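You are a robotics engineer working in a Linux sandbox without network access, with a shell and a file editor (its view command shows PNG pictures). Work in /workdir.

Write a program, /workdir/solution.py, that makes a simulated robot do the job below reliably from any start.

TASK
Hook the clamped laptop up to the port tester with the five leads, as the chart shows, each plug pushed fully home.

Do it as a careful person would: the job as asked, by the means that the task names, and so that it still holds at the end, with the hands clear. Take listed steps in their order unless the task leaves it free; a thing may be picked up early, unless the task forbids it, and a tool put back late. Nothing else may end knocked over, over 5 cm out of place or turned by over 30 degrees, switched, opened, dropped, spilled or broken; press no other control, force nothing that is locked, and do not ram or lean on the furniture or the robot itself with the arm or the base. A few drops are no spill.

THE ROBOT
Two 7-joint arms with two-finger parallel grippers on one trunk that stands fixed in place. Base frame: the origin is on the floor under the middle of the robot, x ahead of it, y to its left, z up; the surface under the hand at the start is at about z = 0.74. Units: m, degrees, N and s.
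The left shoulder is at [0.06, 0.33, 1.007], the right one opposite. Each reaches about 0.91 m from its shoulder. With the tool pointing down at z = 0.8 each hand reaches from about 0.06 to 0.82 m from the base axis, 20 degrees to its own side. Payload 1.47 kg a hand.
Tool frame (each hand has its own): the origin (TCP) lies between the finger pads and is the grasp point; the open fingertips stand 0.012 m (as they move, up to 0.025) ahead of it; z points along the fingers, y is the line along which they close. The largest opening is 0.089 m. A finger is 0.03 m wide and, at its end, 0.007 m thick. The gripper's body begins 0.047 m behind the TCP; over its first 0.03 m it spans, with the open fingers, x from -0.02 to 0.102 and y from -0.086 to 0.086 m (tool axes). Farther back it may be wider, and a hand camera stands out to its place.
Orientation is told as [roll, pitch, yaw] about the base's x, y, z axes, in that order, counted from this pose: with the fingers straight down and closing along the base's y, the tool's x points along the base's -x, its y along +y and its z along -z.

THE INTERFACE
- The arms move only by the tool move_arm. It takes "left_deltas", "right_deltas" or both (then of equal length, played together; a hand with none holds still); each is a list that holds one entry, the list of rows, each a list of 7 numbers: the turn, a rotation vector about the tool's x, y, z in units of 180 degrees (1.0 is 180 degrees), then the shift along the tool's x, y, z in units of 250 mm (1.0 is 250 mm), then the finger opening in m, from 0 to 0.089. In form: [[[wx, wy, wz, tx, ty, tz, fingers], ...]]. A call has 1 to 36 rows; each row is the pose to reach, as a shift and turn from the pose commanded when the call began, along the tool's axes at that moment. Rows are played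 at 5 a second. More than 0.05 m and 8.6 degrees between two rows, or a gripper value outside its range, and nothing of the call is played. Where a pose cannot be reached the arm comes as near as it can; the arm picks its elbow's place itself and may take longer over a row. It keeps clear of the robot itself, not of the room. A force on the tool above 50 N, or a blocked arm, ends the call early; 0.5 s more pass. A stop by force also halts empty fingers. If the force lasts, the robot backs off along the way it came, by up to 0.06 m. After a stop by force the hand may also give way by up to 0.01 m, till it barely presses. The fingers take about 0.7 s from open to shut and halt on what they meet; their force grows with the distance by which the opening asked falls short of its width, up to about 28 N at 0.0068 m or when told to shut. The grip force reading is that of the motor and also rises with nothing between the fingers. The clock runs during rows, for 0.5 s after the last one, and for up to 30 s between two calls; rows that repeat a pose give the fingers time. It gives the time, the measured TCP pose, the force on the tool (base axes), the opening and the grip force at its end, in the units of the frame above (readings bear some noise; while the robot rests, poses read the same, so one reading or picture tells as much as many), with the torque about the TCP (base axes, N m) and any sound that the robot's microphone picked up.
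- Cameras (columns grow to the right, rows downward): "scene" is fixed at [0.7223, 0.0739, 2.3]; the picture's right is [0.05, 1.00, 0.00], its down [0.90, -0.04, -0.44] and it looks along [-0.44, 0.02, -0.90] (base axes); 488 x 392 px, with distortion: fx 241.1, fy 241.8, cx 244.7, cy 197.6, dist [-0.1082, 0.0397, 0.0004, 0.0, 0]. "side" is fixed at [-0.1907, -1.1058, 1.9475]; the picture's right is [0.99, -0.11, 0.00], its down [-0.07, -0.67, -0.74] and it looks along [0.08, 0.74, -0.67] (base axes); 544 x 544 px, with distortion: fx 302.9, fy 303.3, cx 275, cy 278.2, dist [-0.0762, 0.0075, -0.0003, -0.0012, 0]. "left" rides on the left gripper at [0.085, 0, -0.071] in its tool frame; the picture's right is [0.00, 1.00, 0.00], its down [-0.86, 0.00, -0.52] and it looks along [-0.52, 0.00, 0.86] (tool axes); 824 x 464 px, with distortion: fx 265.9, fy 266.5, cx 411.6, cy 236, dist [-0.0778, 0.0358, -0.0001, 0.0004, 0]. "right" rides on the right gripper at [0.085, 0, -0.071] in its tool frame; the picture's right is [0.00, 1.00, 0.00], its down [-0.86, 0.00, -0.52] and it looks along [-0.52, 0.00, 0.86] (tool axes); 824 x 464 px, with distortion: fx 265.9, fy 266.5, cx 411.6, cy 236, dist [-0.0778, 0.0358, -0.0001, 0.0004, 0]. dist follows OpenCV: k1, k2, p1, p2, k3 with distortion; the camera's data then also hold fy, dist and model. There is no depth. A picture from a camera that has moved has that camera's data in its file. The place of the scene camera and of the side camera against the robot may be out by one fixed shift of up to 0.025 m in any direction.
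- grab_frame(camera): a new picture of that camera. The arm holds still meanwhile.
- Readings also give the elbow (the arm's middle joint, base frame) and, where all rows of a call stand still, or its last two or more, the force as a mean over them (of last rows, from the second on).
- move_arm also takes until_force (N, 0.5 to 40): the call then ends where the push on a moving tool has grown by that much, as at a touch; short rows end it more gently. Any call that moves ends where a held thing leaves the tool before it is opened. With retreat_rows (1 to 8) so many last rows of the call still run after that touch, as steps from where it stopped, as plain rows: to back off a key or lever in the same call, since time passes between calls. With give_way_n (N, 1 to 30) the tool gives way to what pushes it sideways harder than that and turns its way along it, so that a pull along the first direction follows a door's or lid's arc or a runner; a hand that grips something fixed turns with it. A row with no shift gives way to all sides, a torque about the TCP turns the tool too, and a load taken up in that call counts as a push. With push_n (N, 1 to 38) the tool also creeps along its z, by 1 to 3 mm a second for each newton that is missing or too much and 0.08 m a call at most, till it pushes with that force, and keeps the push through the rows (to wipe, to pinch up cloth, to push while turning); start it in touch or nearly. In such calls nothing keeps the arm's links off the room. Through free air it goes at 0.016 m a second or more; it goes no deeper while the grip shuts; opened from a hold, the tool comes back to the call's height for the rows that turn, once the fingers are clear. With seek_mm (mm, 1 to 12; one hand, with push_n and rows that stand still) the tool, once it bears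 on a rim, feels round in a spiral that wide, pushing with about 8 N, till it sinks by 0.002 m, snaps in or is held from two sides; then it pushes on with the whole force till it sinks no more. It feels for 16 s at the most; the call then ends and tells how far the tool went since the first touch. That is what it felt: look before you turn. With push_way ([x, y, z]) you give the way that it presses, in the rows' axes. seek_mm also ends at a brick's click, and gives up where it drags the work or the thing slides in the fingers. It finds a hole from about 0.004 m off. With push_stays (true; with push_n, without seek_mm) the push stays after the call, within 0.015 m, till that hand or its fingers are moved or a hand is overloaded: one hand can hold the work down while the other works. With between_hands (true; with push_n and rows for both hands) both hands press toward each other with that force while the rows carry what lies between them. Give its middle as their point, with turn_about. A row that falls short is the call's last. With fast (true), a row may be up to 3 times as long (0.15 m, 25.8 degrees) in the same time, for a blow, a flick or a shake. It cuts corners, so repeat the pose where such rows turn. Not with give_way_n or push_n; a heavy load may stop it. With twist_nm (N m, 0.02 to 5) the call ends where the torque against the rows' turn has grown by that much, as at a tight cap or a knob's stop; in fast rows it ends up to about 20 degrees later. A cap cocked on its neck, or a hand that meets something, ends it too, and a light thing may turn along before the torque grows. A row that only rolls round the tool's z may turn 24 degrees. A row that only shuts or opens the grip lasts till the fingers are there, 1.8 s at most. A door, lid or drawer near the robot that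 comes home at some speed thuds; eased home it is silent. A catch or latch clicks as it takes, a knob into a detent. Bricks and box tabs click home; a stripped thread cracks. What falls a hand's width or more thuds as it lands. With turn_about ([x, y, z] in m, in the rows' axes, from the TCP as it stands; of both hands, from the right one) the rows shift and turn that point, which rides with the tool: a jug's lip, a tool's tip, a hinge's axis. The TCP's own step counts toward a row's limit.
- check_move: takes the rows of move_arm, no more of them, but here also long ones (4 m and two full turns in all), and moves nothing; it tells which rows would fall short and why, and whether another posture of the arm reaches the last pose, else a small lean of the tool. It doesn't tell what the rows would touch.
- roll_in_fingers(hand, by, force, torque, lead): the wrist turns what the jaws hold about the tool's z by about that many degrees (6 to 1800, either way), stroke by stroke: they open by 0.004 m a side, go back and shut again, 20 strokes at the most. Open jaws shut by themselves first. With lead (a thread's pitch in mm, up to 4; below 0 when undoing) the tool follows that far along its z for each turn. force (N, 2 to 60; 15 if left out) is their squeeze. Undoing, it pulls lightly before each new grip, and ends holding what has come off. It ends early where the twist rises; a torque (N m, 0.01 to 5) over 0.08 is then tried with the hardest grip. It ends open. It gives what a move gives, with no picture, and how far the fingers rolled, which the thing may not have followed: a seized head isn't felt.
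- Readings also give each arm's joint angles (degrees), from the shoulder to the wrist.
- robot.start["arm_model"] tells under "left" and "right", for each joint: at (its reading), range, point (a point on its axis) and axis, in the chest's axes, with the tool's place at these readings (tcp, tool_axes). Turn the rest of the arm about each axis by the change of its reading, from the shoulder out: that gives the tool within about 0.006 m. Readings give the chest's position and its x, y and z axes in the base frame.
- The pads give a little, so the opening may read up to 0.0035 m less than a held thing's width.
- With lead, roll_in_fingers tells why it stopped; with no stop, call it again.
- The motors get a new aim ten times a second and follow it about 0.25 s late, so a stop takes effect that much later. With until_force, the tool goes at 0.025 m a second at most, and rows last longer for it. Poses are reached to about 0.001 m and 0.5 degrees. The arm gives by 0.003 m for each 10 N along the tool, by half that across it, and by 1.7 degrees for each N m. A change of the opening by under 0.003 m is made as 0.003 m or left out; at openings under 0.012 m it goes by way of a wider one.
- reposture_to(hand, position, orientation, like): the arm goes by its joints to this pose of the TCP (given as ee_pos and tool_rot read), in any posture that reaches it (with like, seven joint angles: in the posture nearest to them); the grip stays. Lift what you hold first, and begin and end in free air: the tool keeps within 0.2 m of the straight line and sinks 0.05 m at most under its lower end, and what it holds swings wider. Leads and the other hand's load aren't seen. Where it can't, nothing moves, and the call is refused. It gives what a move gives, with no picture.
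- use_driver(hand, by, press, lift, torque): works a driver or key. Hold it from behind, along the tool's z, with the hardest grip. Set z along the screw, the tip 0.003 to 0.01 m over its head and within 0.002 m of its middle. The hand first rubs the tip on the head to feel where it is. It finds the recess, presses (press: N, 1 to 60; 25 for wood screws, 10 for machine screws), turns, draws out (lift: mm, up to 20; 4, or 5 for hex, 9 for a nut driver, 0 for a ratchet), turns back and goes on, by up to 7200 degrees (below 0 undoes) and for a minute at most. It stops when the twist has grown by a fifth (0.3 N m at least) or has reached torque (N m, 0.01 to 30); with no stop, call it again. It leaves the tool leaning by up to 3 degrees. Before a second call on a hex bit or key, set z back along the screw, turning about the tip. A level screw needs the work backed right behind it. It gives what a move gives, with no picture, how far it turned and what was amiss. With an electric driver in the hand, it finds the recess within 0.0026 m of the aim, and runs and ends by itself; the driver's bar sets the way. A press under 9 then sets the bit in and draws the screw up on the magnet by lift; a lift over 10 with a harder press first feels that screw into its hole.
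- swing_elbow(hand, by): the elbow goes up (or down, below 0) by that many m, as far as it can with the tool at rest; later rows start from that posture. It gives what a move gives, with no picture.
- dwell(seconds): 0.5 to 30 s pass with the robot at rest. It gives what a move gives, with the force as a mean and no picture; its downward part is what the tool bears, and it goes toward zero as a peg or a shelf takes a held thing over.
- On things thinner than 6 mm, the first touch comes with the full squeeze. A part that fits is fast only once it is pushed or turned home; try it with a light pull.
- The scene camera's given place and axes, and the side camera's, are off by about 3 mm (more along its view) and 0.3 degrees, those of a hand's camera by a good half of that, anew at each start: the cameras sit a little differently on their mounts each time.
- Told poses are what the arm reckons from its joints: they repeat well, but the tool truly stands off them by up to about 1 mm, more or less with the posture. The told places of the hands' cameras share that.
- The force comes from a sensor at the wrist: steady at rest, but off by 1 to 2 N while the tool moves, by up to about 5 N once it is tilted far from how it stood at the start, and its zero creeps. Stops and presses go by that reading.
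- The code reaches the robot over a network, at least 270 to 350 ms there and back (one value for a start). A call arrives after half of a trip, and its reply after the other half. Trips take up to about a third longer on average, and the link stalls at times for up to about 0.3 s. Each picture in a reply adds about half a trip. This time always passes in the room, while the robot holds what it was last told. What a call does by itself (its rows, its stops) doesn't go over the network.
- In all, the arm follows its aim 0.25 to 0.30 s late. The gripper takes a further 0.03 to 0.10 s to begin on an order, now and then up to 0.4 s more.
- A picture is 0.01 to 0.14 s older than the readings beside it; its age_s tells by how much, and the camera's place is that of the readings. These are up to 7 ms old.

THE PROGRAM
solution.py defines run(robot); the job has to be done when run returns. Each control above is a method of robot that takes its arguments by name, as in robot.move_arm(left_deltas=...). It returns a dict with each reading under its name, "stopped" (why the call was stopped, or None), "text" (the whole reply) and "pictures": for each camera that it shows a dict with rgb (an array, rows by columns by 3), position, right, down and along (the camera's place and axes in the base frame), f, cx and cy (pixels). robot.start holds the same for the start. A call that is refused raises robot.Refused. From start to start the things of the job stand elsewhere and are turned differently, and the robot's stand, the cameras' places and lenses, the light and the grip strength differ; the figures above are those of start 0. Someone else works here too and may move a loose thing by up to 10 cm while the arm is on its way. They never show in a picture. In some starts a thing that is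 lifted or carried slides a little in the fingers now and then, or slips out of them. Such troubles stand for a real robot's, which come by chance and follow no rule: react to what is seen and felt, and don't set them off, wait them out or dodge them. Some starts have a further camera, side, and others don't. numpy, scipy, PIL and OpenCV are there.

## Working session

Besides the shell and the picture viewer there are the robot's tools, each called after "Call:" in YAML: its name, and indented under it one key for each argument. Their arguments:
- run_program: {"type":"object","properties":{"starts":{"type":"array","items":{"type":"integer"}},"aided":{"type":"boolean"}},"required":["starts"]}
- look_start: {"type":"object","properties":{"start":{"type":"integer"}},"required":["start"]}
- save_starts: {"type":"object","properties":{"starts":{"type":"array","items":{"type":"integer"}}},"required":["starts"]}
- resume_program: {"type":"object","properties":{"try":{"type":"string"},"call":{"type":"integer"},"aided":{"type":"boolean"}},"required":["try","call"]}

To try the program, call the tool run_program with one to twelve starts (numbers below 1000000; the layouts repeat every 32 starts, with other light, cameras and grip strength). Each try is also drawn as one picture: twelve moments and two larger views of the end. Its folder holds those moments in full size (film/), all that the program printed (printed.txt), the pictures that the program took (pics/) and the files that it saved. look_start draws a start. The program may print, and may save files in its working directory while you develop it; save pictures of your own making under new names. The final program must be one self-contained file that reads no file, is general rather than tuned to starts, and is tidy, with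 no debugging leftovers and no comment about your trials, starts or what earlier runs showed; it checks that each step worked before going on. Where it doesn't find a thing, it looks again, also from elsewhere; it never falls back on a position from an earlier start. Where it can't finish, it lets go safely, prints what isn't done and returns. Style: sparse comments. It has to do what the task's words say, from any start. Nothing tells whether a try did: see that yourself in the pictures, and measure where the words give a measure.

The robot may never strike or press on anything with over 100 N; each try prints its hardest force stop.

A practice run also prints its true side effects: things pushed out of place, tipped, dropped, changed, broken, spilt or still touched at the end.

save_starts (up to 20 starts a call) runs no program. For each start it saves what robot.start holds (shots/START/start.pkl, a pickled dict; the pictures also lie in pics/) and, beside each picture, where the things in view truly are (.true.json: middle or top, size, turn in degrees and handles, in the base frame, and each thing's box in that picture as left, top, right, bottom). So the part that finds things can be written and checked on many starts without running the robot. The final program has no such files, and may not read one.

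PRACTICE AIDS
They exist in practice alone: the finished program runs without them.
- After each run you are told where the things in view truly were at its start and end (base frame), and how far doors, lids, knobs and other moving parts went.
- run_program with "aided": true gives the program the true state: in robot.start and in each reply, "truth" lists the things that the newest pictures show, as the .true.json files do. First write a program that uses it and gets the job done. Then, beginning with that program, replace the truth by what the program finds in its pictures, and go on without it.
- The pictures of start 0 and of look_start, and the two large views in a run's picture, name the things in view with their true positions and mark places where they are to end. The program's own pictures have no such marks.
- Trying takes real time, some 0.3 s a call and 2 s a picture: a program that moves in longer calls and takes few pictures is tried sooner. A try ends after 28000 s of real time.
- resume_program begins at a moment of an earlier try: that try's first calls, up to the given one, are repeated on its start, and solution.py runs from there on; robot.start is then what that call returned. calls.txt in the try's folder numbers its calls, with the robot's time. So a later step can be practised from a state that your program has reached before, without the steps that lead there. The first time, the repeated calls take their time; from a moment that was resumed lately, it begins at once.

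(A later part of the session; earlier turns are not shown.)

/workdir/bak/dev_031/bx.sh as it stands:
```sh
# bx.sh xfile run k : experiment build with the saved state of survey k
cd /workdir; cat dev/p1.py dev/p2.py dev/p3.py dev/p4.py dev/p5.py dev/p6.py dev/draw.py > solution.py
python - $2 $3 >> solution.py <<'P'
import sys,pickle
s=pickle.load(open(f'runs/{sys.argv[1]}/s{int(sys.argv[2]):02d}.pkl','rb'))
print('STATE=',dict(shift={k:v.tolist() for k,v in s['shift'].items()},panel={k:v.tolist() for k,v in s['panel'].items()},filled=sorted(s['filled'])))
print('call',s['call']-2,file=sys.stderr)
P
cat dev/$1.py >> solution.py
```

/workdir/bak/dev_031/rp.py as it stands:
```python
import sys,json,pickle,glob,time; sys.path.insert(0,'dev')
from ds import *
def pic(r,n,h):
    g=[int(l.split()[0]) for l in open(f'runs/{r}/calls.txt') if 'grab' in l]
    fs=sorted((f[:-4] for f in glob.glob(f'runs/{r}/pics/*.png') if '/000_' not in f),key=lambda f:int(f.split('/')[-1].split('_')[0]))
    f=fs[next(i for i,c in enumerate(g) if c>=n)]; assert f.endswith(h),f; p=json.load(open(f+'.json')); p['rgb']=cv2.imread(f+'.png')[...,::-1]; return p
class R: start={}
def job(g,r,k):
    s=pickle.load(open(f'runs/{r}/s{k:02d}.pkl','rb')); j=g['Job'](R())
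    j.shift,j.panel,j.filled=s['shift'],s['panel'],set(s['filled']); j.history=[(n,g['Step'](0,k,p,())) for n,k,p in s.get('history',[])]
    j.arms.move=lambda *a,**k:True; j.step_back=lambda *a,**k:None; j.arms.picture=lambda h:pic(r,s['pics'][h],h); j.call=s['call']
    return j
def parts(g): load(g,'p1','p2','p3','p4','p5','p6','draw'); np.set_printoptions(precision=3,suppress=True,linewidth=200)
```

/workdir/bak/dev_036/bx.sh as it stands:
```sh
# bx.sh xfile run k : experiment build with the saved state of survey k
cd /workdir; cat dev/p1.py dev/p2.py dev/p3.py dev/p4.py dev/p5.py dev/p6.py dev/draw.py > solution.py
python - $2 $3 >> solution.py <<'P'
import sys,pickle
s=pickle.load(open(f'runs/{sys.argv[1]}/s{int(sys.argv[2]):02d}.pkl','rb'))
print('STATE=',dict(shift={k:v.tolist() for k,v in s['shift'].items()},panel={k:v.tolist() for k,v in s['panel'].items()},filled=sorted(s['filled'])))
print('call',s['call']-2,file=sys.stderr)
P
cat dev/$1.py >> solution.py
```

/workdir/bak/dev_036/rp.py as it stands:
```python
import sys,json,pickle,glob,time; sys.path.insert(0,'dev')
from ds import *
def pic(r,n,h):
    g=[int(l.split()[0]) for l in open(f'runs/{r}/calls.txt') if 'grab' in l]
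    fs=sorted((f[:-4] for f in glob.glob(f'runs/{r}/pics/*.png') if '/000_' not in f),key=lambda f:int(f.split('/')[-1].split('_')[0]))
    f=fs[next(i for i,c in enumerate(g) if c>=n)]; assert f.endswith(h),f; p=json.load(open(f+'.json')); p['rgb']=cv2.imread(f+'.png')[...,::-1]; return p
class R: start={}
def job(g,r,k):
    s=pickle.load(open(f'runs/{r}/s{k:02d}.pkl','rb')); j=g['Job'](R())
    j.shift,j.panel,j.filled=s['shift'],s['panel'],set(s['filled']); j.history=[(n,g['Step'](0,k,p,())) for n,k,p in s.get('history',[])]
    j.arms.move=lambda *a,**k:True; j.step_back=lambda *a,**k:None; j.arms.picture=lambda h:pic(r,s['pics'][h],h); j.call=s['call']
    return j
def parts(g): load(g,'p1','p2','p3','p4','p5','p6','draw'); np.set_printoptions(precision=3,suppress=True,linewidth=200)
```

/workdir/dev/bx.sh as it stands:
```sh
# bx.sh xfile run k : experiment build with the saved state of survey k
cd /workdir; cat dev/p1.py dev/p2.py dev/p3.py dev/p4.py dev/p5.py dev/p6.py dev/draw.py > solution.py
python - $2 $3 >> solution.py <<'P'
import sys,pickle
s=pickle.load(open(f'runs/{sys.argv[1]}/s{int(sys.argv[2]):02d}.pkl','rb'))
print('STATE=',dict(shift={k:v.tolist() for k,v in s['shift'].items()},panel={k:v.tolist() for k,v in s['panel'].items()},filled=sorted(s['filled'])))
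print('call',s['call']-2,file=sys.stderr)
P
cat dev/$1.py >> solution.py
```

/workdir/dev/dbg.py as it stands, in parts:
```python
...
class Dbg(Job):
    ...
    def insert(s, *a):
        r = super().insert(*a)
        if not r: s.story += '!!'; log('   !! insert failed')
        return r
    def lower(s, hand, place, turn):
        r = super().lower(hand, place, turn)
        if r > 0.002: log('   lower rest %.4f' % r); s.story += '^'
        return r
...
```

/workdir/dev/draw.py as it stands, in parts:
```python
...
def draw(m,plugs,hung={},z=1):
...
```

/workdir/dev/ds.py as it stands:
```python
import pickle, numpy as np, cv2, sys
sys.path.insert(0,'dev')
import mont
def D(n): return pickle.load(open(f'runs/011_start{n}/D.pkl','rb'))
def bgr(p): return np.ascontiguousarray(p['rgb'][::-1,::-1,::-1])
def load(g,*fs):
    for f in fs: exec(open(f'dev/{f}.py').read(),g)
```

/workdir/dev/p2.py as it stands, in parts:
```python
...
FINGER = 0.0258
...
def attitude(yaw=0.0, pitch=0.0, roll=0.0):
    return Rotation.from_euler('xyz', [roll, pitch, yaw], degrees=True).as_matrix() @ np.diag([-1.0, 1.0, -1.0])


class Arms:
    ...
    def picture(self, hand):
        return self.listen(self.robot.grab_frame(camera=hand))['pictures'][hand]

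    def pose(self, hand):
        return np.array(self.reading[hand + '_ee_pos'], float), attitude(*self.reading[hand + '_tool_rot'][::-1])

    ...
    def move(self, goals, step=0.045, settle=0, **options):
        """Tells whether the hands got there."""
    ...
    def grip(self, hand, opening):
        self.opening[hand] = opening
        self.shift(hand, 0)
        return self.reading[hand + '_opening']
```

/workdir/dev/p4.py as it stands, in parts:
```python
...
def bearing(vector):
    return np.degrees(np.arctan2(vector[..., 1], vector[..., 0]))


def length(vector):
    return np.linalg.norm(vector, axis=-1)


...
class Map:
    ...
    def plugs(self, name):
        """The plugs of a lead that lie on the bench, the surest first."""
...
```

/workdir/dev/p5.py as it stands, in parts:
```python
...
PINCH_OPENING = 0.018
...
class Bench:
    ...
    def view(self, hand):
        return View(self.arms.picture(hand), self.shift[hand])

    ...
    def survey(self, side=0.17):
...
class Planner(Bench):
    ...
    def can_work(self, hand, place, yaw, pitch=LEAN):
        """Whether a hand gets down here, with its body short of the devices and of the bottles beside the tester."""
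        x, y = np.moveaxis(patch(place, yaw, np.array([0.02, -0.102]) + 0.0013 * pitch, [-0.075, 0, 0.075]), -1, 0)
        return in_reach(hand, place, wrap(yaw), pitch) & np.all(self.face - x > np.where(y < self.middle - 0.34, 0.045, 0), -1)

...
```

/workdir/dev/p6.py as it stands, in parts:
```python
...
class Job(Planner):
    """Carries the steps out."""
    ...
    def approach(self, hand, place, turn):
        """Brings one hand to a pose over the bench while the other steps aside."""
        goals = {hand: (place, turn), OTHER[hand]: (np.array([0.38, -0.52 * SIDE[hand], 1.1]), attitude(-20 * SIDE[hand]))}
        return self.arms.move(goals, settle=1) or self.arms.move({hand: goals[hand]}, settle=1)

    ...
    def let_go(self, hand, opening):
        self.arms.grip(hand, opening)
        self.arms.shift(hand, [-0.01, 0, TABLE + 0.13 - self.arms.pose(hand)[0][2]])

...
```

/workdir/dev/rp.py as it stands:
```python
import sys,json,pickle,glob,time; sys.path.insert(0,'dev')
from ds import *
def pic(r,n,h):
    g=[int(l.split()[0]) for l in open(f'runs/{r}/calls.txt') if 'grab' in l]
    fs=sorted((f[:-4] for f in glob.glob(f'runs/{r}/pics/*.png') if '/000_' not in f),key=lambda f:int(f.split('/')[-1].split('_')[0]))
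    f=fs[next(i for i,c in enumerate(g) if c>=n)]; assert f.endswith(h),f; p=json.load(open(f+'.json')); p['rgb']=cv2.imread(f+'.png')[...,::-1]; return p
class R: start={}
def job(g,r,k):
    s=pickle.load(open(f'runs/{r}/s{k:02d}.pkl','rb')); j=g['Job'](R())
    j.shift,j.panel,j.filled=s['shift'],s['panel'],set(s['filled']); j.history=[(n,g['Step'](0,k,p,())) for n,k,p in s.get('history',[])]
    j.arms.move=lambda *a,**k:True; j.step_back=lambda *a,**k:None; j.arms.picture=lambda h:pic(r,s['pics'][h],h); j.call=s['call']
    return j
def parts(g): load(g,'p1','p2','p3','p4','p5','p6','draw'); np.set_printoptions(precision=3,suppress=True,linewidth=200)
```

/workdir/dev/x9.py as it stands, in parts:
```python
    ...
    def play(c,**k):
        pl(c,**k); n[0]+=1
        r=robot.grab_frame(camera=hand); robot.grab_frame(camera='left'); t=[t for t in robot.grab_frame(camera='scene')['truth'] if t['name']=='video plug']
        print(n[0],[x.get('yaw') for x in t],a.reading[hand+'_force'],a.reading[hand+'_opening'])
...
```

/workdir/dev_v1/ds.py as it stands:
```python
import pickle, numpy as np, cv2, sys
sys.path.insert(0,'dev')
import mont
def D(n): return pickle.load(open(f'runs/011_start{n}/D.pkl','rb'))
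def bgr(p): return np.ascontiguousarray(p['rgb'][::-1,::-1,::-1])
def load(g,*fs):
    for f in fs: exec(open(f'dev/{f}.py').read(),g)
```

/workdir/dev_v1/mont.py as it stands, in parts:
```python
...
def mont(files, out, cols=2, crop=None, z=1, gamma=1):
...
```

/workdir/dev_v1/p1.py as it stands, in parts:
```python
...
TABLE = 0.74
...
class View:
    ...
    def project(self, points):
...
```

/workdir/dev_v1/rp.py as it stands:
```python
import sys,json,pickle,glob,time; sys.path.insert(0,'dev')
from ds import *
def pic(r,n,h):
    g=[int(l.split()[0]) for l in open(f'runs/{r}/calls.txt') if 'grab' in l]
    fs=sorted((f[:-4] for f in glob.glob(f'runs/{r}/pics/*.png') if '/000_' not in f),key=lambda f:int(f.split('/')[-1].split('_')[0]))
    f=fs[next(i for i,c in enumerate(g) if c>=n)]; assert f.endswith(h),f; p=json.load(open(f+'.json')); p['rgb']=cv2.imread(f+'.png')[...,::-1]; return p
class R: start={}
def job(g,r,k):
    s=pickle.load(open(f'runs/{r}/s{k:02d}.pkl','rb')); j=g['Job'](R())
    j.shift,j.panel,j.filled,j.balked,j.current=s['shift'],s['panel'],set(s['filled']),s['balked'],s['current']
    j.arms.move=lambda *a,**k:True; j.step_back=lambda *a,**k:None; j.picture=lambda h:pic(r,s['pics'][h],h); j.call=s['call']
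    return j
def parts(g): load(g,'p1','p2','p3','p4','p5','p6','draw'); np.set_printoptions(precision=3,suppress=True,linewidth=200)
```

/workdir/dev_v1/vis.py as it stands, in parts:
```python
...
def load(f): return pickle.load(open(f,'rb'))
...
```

```bash
cd /workdir && python - <<'E'
import json
for f in ['shots/1/pics/000_scene.true.json']:
    d=json.load(open(f))
    for t in (d if isinstance(d,list) else d.get('things',d)):
        if 'cloth' in str(t): print(t)
E
cat > dev/t26.py <<'E'
import sys,os,glob; sys.path.insert(0,'dev')
from rp import *
parts(globals())
ims={}
for r in sorted(os.path.basename(os.path.dirname(f)) for f in glob.glob('runs/03[678]*/s00.pkl')):
    j=job(globals(),r,0); v=j.view('right')
    c=np.array([j.face-0.19,j.middle-0.46,TABLE+0.005])
    u=np.arange(0.2,-0.2,-0.001); w=np.arange(0.24,-0.24,-0.001); g=c+np.stack(np.broadcast_arrays(u[:,None],w[None,:],0*u[:,None]),-1)
    uv=v.project(g).astype(np.float32); im=cv2.remap(v.rgb,uv[...,0],uv[...,1],cv2.INTER_CUBIC)
    im=np.ascontiguousarray(np.clip(im,0,255).astype(np.uint8)[...,::-1]); L=int(r[9:])%32; cv2.putText(im,'%d f%.2f m%.2f'%(L,j.face,j.middle),(5,390),0,0.7,(0,0,255),2); ims[L]=im
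mont.mont([ims[k] for k in sorted(ims)],'v/a.png',4,z=0.9)
E
python dev/t26.py
```

```text
{'name': 'screen cloth', 'centre': [0.475, -0.475, 0.756], 'corners': [[0.447, -0.358, 0.741], [0.459, -0.597, 0.766], [0.565, -0.6, 0.743], [0.494, -0.37, 0.762]], 'top_z': 0.787, 'own_corners': [[0.447, -0.358, 0.741], [0.479, -0.452, 0.741], [0.565, -0.6, 0.743], [0.41, -0.447, 0.742]], 'lies_open': 0.28, 'box': [191, 303, 246, 385]}
```

View /workdir/v/a.png

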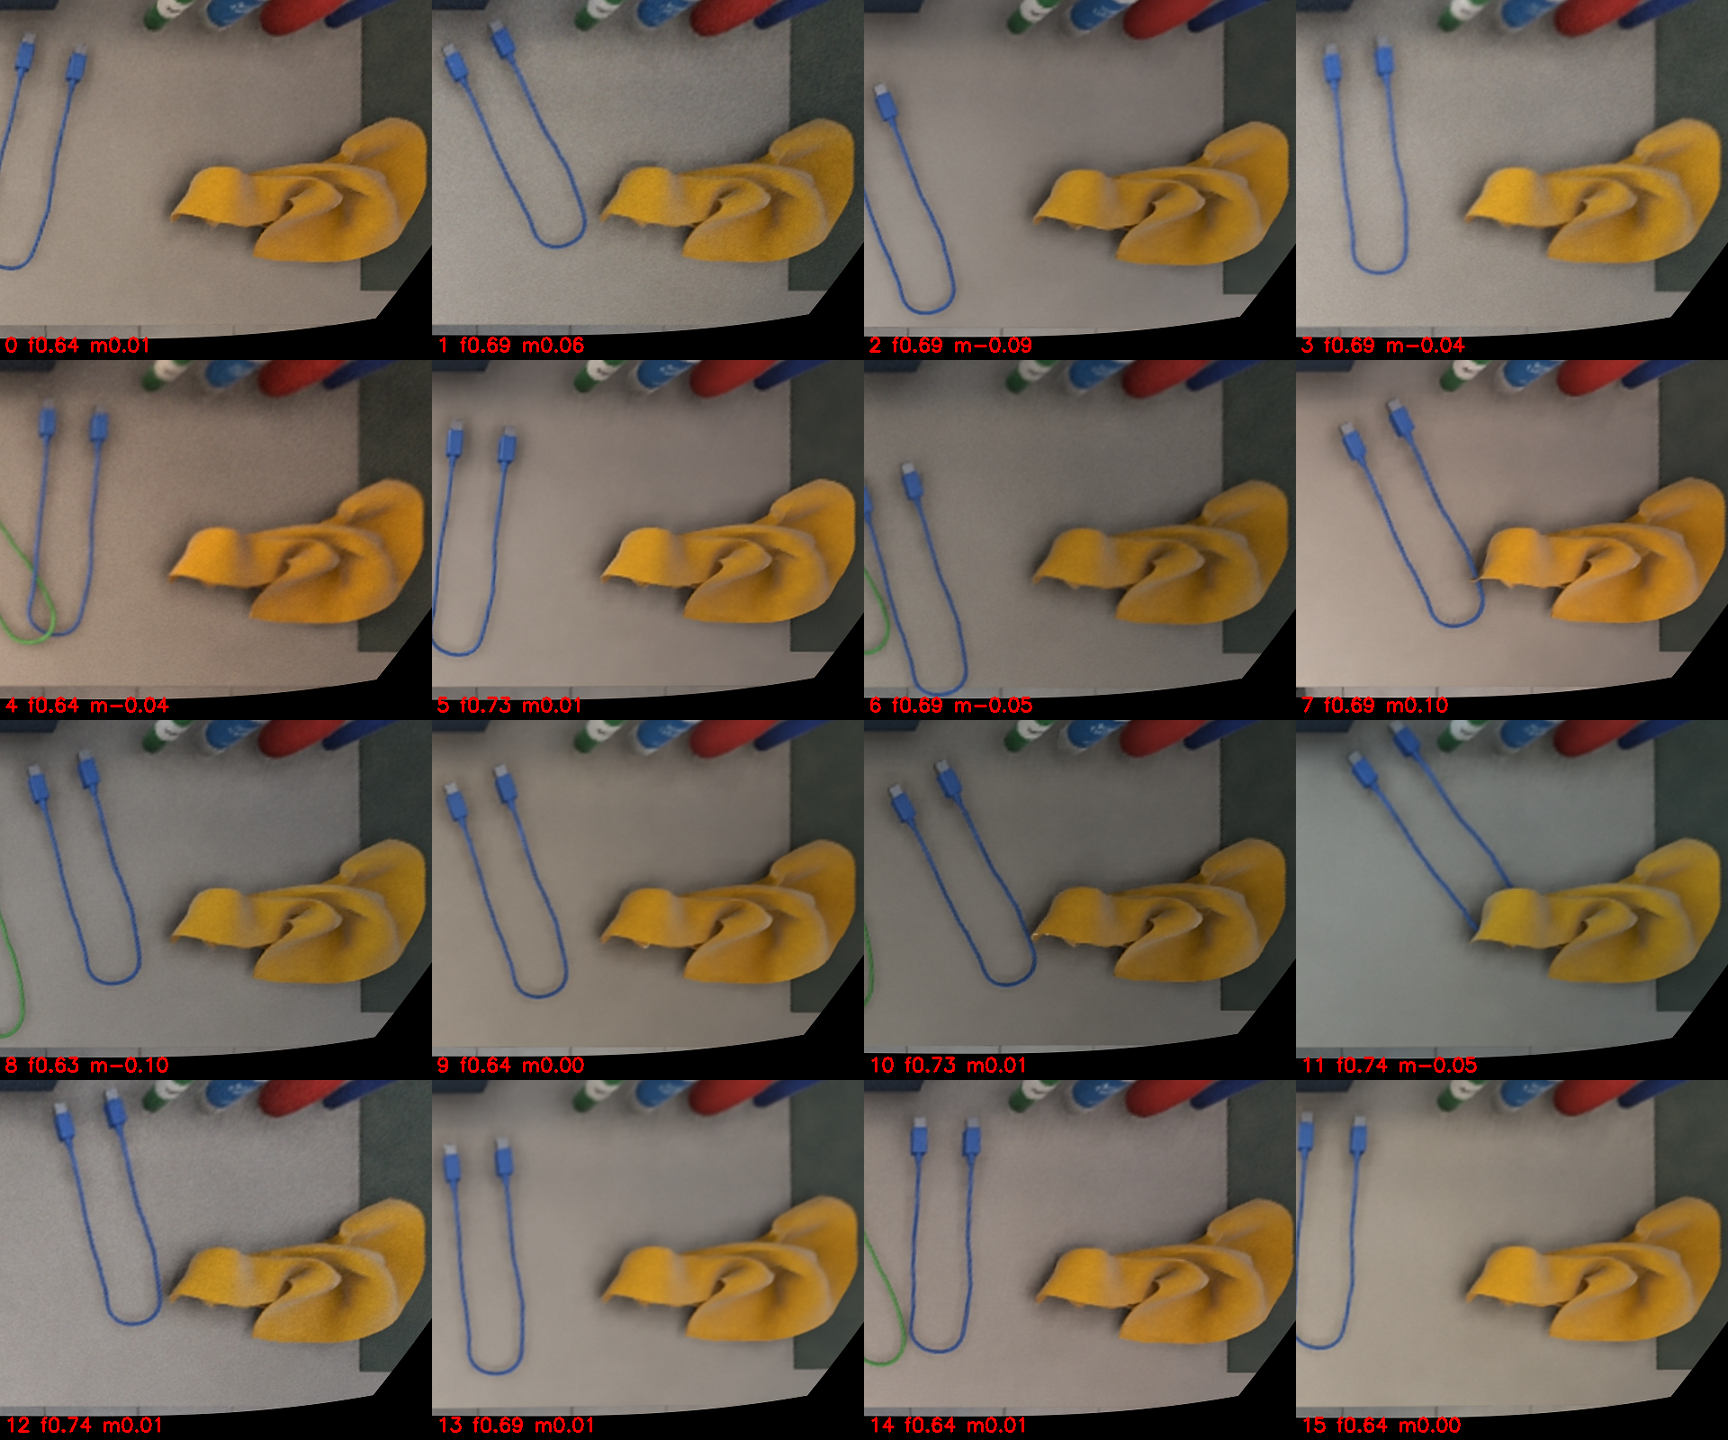

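```bash
cd /workdir && cat > dev/x12.py <<'E'

np.set_printoptions(precision=3,suppress=True,linewidth=200)
def restore(robot,s):
    j=Job(robot); j.shift={k:np.array(v) for k,v in s['shift'].items()}; j.panel={k:np.array(v) for k,v in s['panel'].items()}; j.filled=set(map(tuple,s['filled'])); return j
def run(robot):
    j=restore(robot,STATE); a=j.arms; j.survey()
    C=lambda d,y:np.array([j.face-d,j.middle+y])
    plug=j.plugs['network'][0]; cord=plug.cord
    i=next(i for i in range(5,len(cord)-3) if j.can_work('left',cord[i],bearing(cord[i-2]-cord[i+2]),0))
    start,yaw=cord[i],bearing(cord[i-2]-cord[i+2]); print(i,j.face-start[0],start[1]-j.middle,yaw)
    hand='left'; turn, level = attitude(yaw), TABLE + FINGER - 0.0003
    a.opening[hand] = PINCH_OPENING
    print(j.approach(hand, np.r_[start, TABLE + 0.12], turn))
    print(j.lower(hand, np.r_[start, level], turn), a.grip(hand,0))
    a.move({hand: (np.r_[start, level + 0.008], turn)}, step=0.01)
    p=C(0.27,-0.30); turn=attitude(90)
    a.move({hand: (np.r_[p, level + 0.008], turn)}, step=0.01)
    a.opening['right']=0
    h=C(0.225,-0.5)
    print(a.move({'right':(np.r_[h,TABLE+0.12],attitude(0))},settle=1))
    print(j.lower('right',np.r_[h,level-0.002],attitude(0)),a.reading['right_force'])
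    robot.dwell(seconds=0.5); a.picture('right')
    f0=np.array(a.reading[hand+'_force']); out=[]
    for k in range(1,13):
        a.move({hand:(np.r_[p+[0,0.015*k],level+0.008],turn)},step=0.004,until_force=10,settle=2)
        out.append('%d%s(%.1f %.1f|%.1f %.1f)'%(k,'*' if a.reading['stopped'] else '',*(np.array(a.reading[hand+'_force'])-f0)[:2],*a.reading['right_force'][1:]))
        if k in (4,8,12): a.picture('right')
    print(' '.join(out))
    j.let_go('right',0); j.let_go(hand,PINCH_OPENING); j.survey(); im,P=draw(j.map,j.plugs,j.hung); cv2.imwrite('m00.png',im)
E
sh dev/bx.sh x12 038_start135 0
```

```text
call 9
```

Call:
resume_program:
  try: "038_start135"
  call: 9

```text
start 135: the program ran to its end; ended at 89 s after 37 calls; force stops 0; side effects: care cloth was pushed out of place; picture: runs/039_start135/film.png
truly, at the start (base frame, m): power lead middle [0.417, 0.219, 0.743]; power plug middle [0.549, 0.262, 0.746], turned -81.0 degrees; power plug middle [0.553, 0.2, 0.746], turned -83.0 degrees; network lead middle [0.492, -0.262, 0.743]; network plug middle [0.602, -0.176, 0.747], turned -64.0 degrees; network plug middle [0.628, -0.228, 0.747], turned -64.0 degrees; video lead middle [0.506, 0.069, 0.744]; video plug middle [0.618, 0.145, 0.746], turned -73.0 degrees; video plug middle [0.643, 0.092, 0.746], turned -71.0 degrees; data lead middle [0.526, 0.197, 0.744]; data plug middle [0.628, 0.277, 0.745], turned -71.0 degrees; data plug middle [0.666, 0.228, 0.745], turned -65.0 degrees; sound lead middle [0.46, 0.037, 0.744]; sound plug middle [0.6, 0.027, 0.746], turned -101.0 degrees; sound plug middle [0.584, -0.027, 0.745], turned -106.0 degrees
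truly, at the end (base frame, m): power lead middle [0.417, 0.219, 0.743]; power plug middle [0.549, 0.262, 0.746], turned -81.0 degrees; power plug middle [0.553, 0.2, 0.746], turned -83.0 degrees; network lead middle [0.459, -0.099, 0.745]; network plug middle [0.549, -0.027, 0.747], turned -113.0 degrees; network plug middle [0.607, -0.23, 0.747], turned -119.0 degrees; video lead middle [0.505, 0.071, 0.743]; video plug middle [0.618, 0.145, 0.746], turned -73.0 degrees; video plug middle [0.643, 0.092, 0.746], turned -71.0 degrees; data lead middle [0.526, 0.197, 0.744]; data plug middle [0.628, 0.277, 0.745], turned -71.0 degrees; data plug middle [0.666, 0.228, 0.745], turned -65.0 degrees; sound lead middle [0.461, 0.038, 0.744]; sound plug middle [0.6, 0.027, 0.746], turned -102.0 degrees; sound plug middle [0.584, -0.027, 0.745], turned -109.0 degrees; swab tube middle [0.675, -0.287, 0.784], turned -90.0 degrees
36 0.23696161939394733 -0.35665888191818756 24.780217120125545
True
9.999999999987796e-05 0.0036
True
0.006599999999999939 [0.4, -0.5, 2.3]
1(-0.2 0.1|-0.3 1.9) 2(-0.1 0.0|-0.2 2.2) 3(0.1 -0.3|-0.1 2.1) 4(-0.1 -0.5|0.1 2.2) 5(0.4 -1.6|0.9 2.3) 6(0.5 -2.2|1.0 1.7) 7(0.7 -3.3|2.2 2.3) 8(0.6 -3.8|2.3 2.8) 9(0.6 -3.2|2.0 1.9) 10(0.6 -3.1|1.9 1.0) 11(1.3 -7.5|6.4 1.6) 12(2.6 -15.5|14.3 1.3)
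```

```bash
cd /workdir && ls runs/039_start135/pics | grep png; python - <<'E'
import sys,glob; sys.path.insert(0,'dev'); import mont
fs=sorted(glob.glob('runs/039_start135/pics/*_right.png'))[-5:]
mont.mont(fs+['runs/039_start135/m00.png'],'v/a.png',2,z=1)
E
```

```text
015_left.png
016_right.png
032_right.png
038_right.png
045_right.png
051_right.png
059_left.png
060_right.png
```

View /workdir/v/a.png

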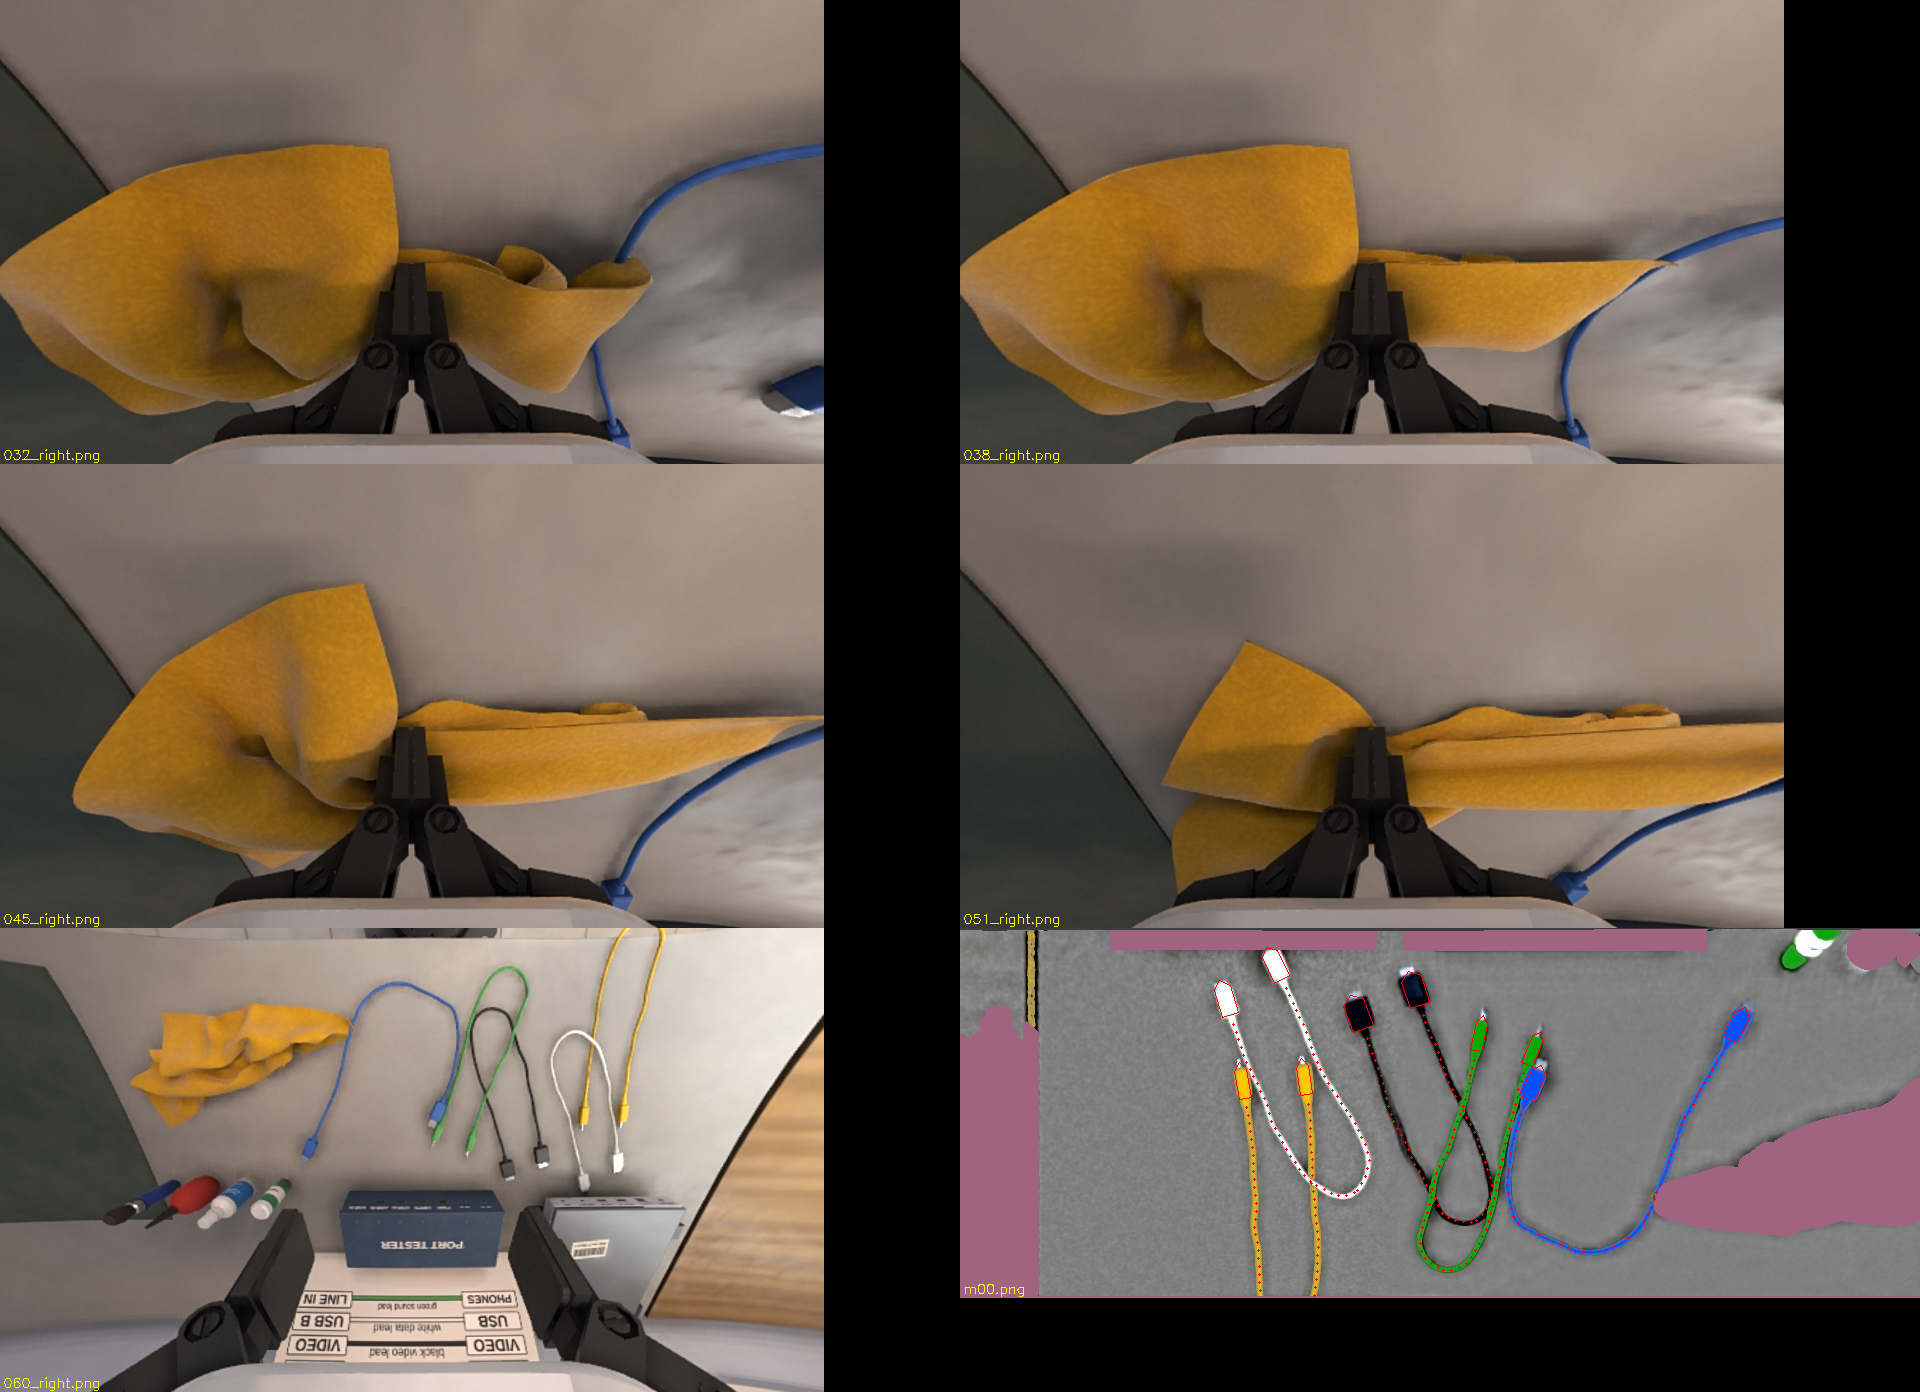

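```bash
cd /workdir && cut -c1-60 runs/039_start135/calls.txt | sed -n 10,24p; cat > dev/x13.py <<'E'

np.set_printoptions(precision=3,suppress=True,linewidth=200)
def restore(robot,s):
    j=Job(robot); j.shift={k:np.array(v) for k,v in s['shift'].items()}; j.panel={k:np.array(v) for k,v in s['panel'].items()}; j.filled=set(map(tuple,s['filled'])); return j
def run(robot):
    j=restore(robot,STATE); a=j.arms; a.opening=dict(left=0,right=0)
    C=lambda d,y:np.array([j.face-d,j.middle+y])
    hand='left'; level = TABLE + FINGER - 0.0003; p=C(0.27,-0.30); turn=attitude(90)
    h=C(0.225,-0.485)
    print(a.move({'right':(np.r_[h,TABLE+0.12],attitude(0))},settle=1))
    print(j.lower('right',np.r_[h,level-0.002],attitude(0)),a.reading['right_force'])
    a.play({'right':[np.zeros(6)]*5},push_n=30,push_stays=True); print(a.reading['right_force'],a.pose('right')[0][2]-level,a.reading['stopped'])
    f0=np.array(a.reading[hand+'_force']); out=[]; y=0.03
    for k in range(1,22):
        y+=0.005
        a.move({hand:(np.r_[p+[0,y],level+0.008],turn)},step=0.004,settle=2)
        f=np.array(a.reading[hand+'_force'])-f0
        out.append('%d%s(%.1f %.1f|%.1f %.1f)'%(k,'*' if a.reading['stopped'] else '',*f[:2],*a.reading['right_force'][1:]))
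        if k%5==1: a.picture('right')
        if length(f)>36: break
    print(' '.join(out)); a.picture('right')
    j.let_go(hand,PINCH_OPENING); j.let_go('right',0); j.survey(); im,P=draw(j.map,j.plugs,j.hung); cv2.imwrite('m00.png',im)
E
sh dev/bx.sh x13 038_start135 0
```

```text
10 22.6 s move_arm
11 23.0 s grab_frame
12 23.6 s grab_frame
13 29.9 s move_arm
14 31.2 s move_arm
15 33.4 s move_arm
16 36.5 s move_arm
17 37.8 s move_arm
18 39.0 s move_arm
19 41.9 s move_arm
20 44.5 s move_arm
21 45.8 s move_arm
22 48.0 s move_arm
23 49.3 s dwell
24 49.7 s grab_framecall 9
```

Call:
resume_program:
  try: "039_start135"
  call: 19

```text
start 135: the program ran to its end; ended at 103 s after 38 calls; force stops 0; side effects: none; picture: runs/040_start135/film.png
truly, at the start (base frame, m): power lead middle [0.417, 0.219, 0.743]; power plug middle [0.549, 0.262, 0.746], turned -81.0 degrees; power plug middle [0.553, 0.2, 0.746], turned -83.0 degrees; network lead middle [0.492, -0.262, 0.743]; network plug middle [0.602, -0.176, 0.747], turned -64.0 degrees; network plug middle [0.628, -0.228, 0.747], turned -64.0 degrees; video lead middle [0.506, 0.069, 0.744]; video plug middle [0.618, 0.145, 0.746], turned -73.0 degrees; video plug middle [0.643, 0.092, 0.746], turned -71.0 degrees; data lead middle [0.526, 0.197, 0.744]; data plug middle [0.628, 0.277, 0.745], turned -71.0 degrees; data plug middle [0.666, 0.228, 0.745], turned -65.0 degrees; sound lead middle [0.46, 0.037, 0.744]; sound plug middle [0.6, 0.027, 0.746], turned -101.0 degrees; sound plug middle [0.584, -0.027, 0.745], turned -106.0 degrees
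truly, at the end (base frame, m): power lead middle [0.417, 0.219, 0.743]; power plug middle [0.549, 0.262, 0.746], turned -81.0 degrees; power plug middle [0.553, 0.2, 0.746], turned -83.0 degrees; network lead middle [0.469, -0.203, 0.746]; network plug middle [0.55, -0.049, 0.747], turned -46.0 degrees; network plug middle [0.618, -0.238, 0.747], turned -72.0 degrees; video lead middle [0.506, 0.069, 0.744]; video plug middle [0.618, 0.145, 0.746], turned -73.0 degrees; video plug middle [0.643, 0.092, 0.746], turned -71.0 degrees; data lead middle [0.526, 0.197, 0.744]; data plug middle [0.628, 0.277, 0.745], turned -71.0 degrees; data plug middle [0.666, 0.228, 0.745], turned -65.0 degrees; sound lead middle [0.46, 0.037, 0.744]; sound plug middle [0.6, 0.027, 0.746], turned -101.0 degrees; sound plug middle [0.584, -0.025, 0.745], turned -108.0 degrees; swab tube middle [0.675, -0.287, 0.784], turned -90.0 degrees
True
0.007699999999999929 [-0.3, -0.7, 2.8]
[-7.3, -1.8, 29.9] 0.0039999999999998925 None
1(0.2 0.0|-2.0 29.7) 2(0.2 -0.2|-1.8 30.0) 3(0.0 -0.3|-1.7 29.7) 4(0.2 -0.4|-1.7 29.8) 5(0.1 -0.5|-1.8 29.7) 6(0.4 -0.8|-1.4 30.0) 7(0.4 -1.3|-1.8 29.8) 8(0.4 -1.9|-1.6 29.6) 9(0.8 -3.8|-1.1 29.5) 10(1.4 -6.5|0.2 29.0) 11(1.9 -9.4|2.4 28.7) 12(2.8 -13.1|5.3 30.1) 13(3.7 -17.4|9.6 29.4) 14(4.5 -21.0|13.7 28.6) 15(5.3 -24.4|16.7 28.5) 16(5.2 -24.3|17.5 28.2) 17(5.5 -26.4|18.9 28.3) 18(5.0 -25.4|17.5 29.2) 19(5.1 -26.4|18.5 28.9) 20(5.3 -27.5|19.7 28.5) 21(5.1 -27.7|20.5 29.0)
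```

```bash
cd /workdir && python - <<'E'
import sys,glob; sys.path.insert(0,'dev'); import mont
r=sorted(glob.glob('runs/0*'))[-1]
fs=sorted(glob.glob(r+'/pics/*_right.png'))
mont.mont([fs[i] for i in (-5,-4,-3,-2)],'v/a.png',2,z=1)
E
```

```text
(no output)
```

View /workdir/v/a.png

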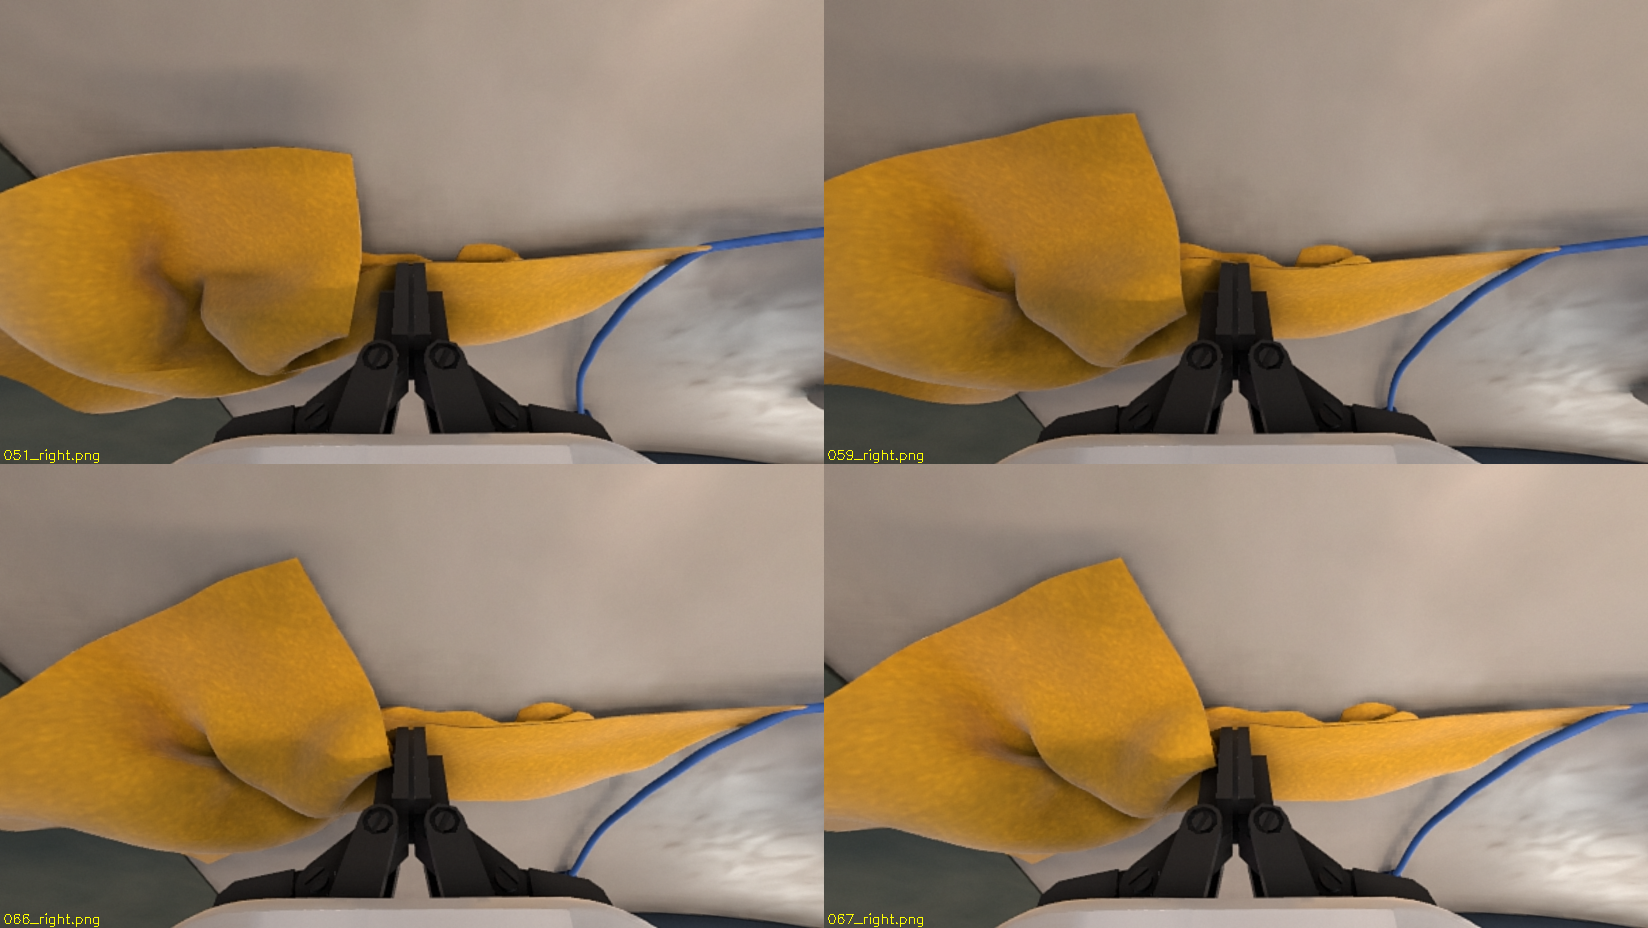

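```bash
cd /workdir && python - <<'E'
import sys,glob,cv2; sys.path.insert(0,'dev'); import mont
fs=['runs/039_start135/pics/032_right.png','runs/039_start135/pics/038_right.png']+sorted(glob.glob('runs/040_start135/pics/*_right.png'))[-7:-2]
cs=[(625,290),(700,275),(650,280),(660,270),(690,255),(715,255),(775,250)]
ims=[]
for f,(x,y) in zip(fs,cs):
    im=cv2.imread(f)[y-40:y+40,x-65:x+45]; im=cv2.resize(im,None,fx=4,fy=4,interpolation=cv2.INTER_CUBIC); cv2.putText(im,f[5:8]+f[-14:-10],(5,20),0,0.7,(0,255,255),2); ims.append(im)
mont.mont(ims,'v/a.png',4,z=1)
E
```

```text
(no output)
```

View /workdir/v/a.png

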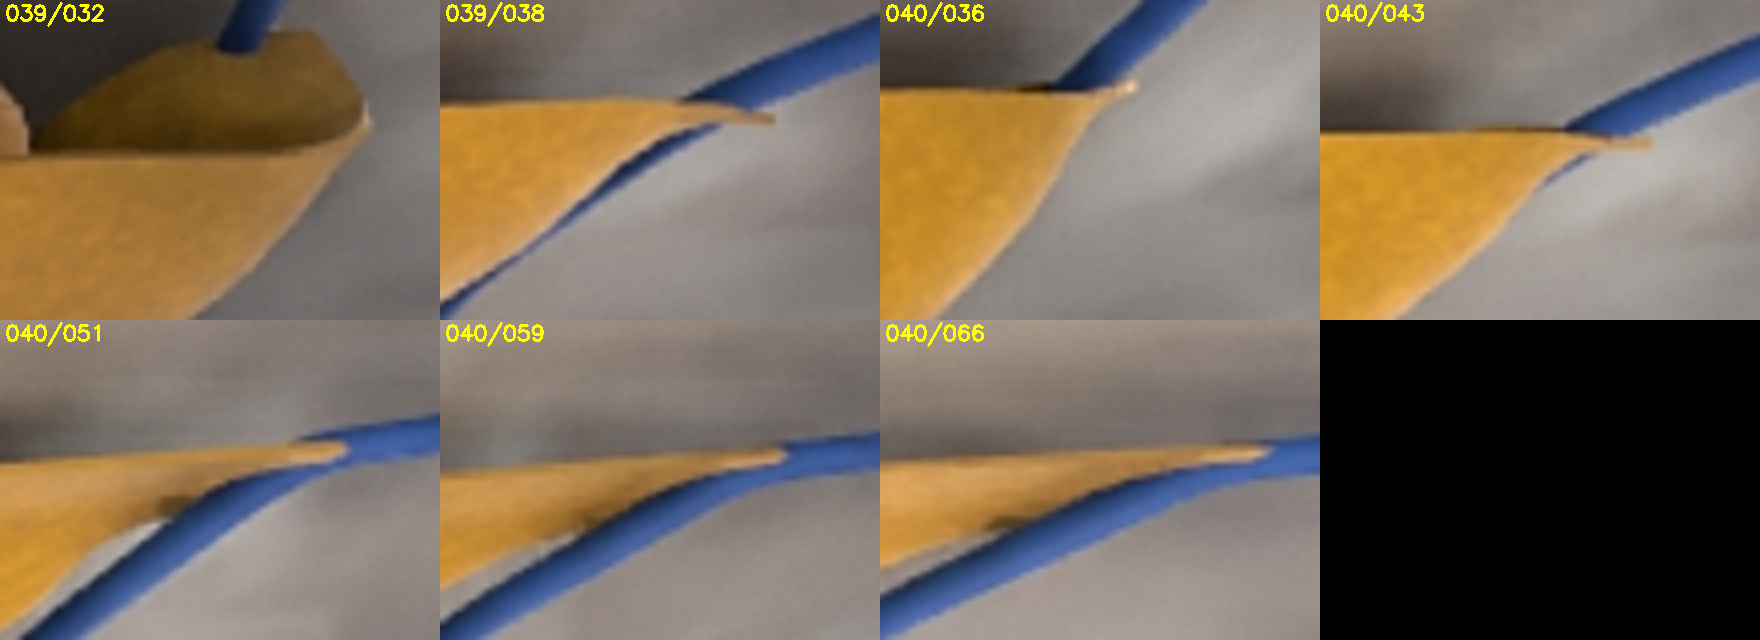

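```bash
cd /workdir && cat > dev/x14.py <<'E'

np.set_printoptions(precision=3,suppress=True,linewidth=200)
def restore(robot,s):
    j=Job(robot); j.shift={k:np.array(v) for k,v in s['shift'].items()}; j.panel={k:np.array(v) for k,v in s['panel'].items()}; j.filled=set(map(tuple,s['filled'])); return j
def run(robot):
    j=restore(robot,STATE); a=j.arms; j.survey()
    C=lambda d,y:np.array([j.face-d,j.middle+y])
    plug=min(j.plugs['network'],key=lambda p:p.place[1]); cord=plug.cord
    i=next(i for i in range(5,len(cord)-3) if j.face-cord[i][0]>0.175)
    start,yaw=cord[i],bearing(cord[i-2]-cord[i+2]); print(i,j.face-start[0],start[1]-j.middle,yaw)
    hand='left'; turn, level = attitude(yaw), TABLE + FINGER - 0.0003
    a.opening[hand] = PINCH_OPENING
    print(j.approach(hand, np.r_[start, TABLE + 0.12], turn))
    print(j.lower(hand, np.r_[start, level], turn), a.grip(hand,0))
    a.move({hand: (np.r_[start, level + 0.015], turn)}, step=0.01)
    p=C(0.24,-0.08); turn=attitude(80)
    a.move({hand: (np.r_[p, level + 0.015], turn)}, step=0.01)
    a.opening['right']=0.04
    h=C(0.25,-0.27)
    print(a.move({'right':(np.r_[h,TABLE+0.12],attitude(-90))},settle=1)); a.picture('right')
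    print(j.lower('right',np.r_[h,level-0.002],attitude(-90)),a.reading['right_force'],a.grip('right',0))
    f0=np.array(a.reading[hand+'_force']); out=[]; y=0
    for k in range(1,26):
        y+=0.005
        a.move({hand:(np.r_[p+[0,y],level+0.015],turn)},step=0.004,settle=2)
        f=np.array(a.reading[hand+'_force'])-f0
        out.append('%d%s(%.0f|%.0f)'%(k,'*' if a.reading['stopped'] else '',f[1],a.reading['right_force'][1]))
        if k%6==1: a.picture('right')
        if length(f)>40: break
    print(' '.join(out)); a.picture('right')
    j.let_go(hand,PINCH_OPENING); j.let_go('right',0.04); j.survey(); im,P=draw(j.map,j.plugs,j.hung); cv2.imwrite('m00.png',im)
E
sh dev/bx.sh x14 038_start135 0; tail -4 runs/039_start135/calls.txt
```

```text
43 83.6 s move_arm
44 87.3 s move_arm
45 87.7 s grab_frame
46 88.2 s grab_framecall 9
```

Call:
resume_program:
  try: "039_start135"
  call: 44

```text
start 135: the program ran to its end; ended at 181 s after 53 calls; force stops 0; side effects: care cloth was pushed out of place; picture: runs/041_start135/film.png
truly, at the start (base frame, m): power lead middle [0.417, 0.219, 0.743]; power plug middle [0.549, 0.262, 0.746], turned -81.0 degrees; power plug middle [0.553, 0.2, 0.746], turned -83.0 degrees; network lead middle [0.492, -0.262, 0.743]; network plug middle [0.602, -0.176, 0.747], turned -64.0 degrees; network plug middle [0.628, -0.228, 0.747], turned -64.0 degrees; video lead middle [0.506, 0.069, 0.744]; video plug middle [0.618, 0.145, 0.746], turned -73.0 degrees; video plug middle [0.643, 0.092, 0.746], turned -71.0 degrees; data lead middle [0.526, 0.197, 0.744]; data plug middle [0.628, 0.277, 0.745], turned -71.0 degrees; data plug middle [0.666, 0.228, 0.745], turned -65.0 degrees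; sound lead middle [0.46, 0.037, 0.744]; sound plug middle [0.6, 0.027, 0.746], turned -101.0 degrees; sound plug middle [0.584, -0.027, 0.745], turned -106.0 degrees
truly, at the end (base frame, m): power lead middle [0.417, 0.219, 0.743]; power plug middle [0.549, 0.262, 0.746], turned -81.0 degrees; power plug middle [0.553, 0.2, 0.746], turned -83.0 degrees; network lead middle [0.41, 0.134, 0.746]; network plug middle [0.524, 0.065, 0.747], turned -133.0 degrees; network plug middle [0.453, 0.13, 0.751], turned -156.0 degrees; video lead middle [0.503, 0.125, 0.743]; video plug middle [0.633, 0.148, 0.746], turned -80.0 degrees; video plug middle [0.641, 0.093, 0.746], turned -95.0 degrees; data lead middle [0.524, 0.206, 0.744]; data plug middle [0.631, 0.278, 0.745], turned -71.0 degrees; data plug middle [0.668, 0.229, 0.745], turned -66.0 degrees; sound lead middle [0.455, 0.121, 0.744]; sound plug middle [0.576, 0.055, 0.746], turned -129.0 degrees; sound plug middle [0.565, 0.051, 0.745], turned -128.0 degrees; screen cloth middle [0.442, -0.081, 0.751], its own corners [[0.395, 0.105, 0.749], [0.468, -0.074, 0.741], [0.535, -0.236, 0.741], [0.424, -0.156, 0.741]], 37% lying open
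22 0.17757797905457495 -0.28142218415691395 -21.330559493734725
True
0.0007999999999999119 0.0032
True
0.022599999999999953 [0.7, -1.3, -0.4] 0.0036
1(1|-2) 2(1|-1) 3(4|-5) 4(-2|1) 5(-4|2) 6(-5|4) 7(-8|6) 8(-10|9) 9(-13|12) 10(-13|12) 11(-14|13) 12(-16|15) 13(-18|17) 14(-20|20) 15(-23|22) 16(-26|26) 17(-11|10) 18(-7|8) 19(-9|8) 20(-12|11) 21(-12|11) 22(-12|11) 23(-12|11) 24(-10|9) 25(-7|7)
```

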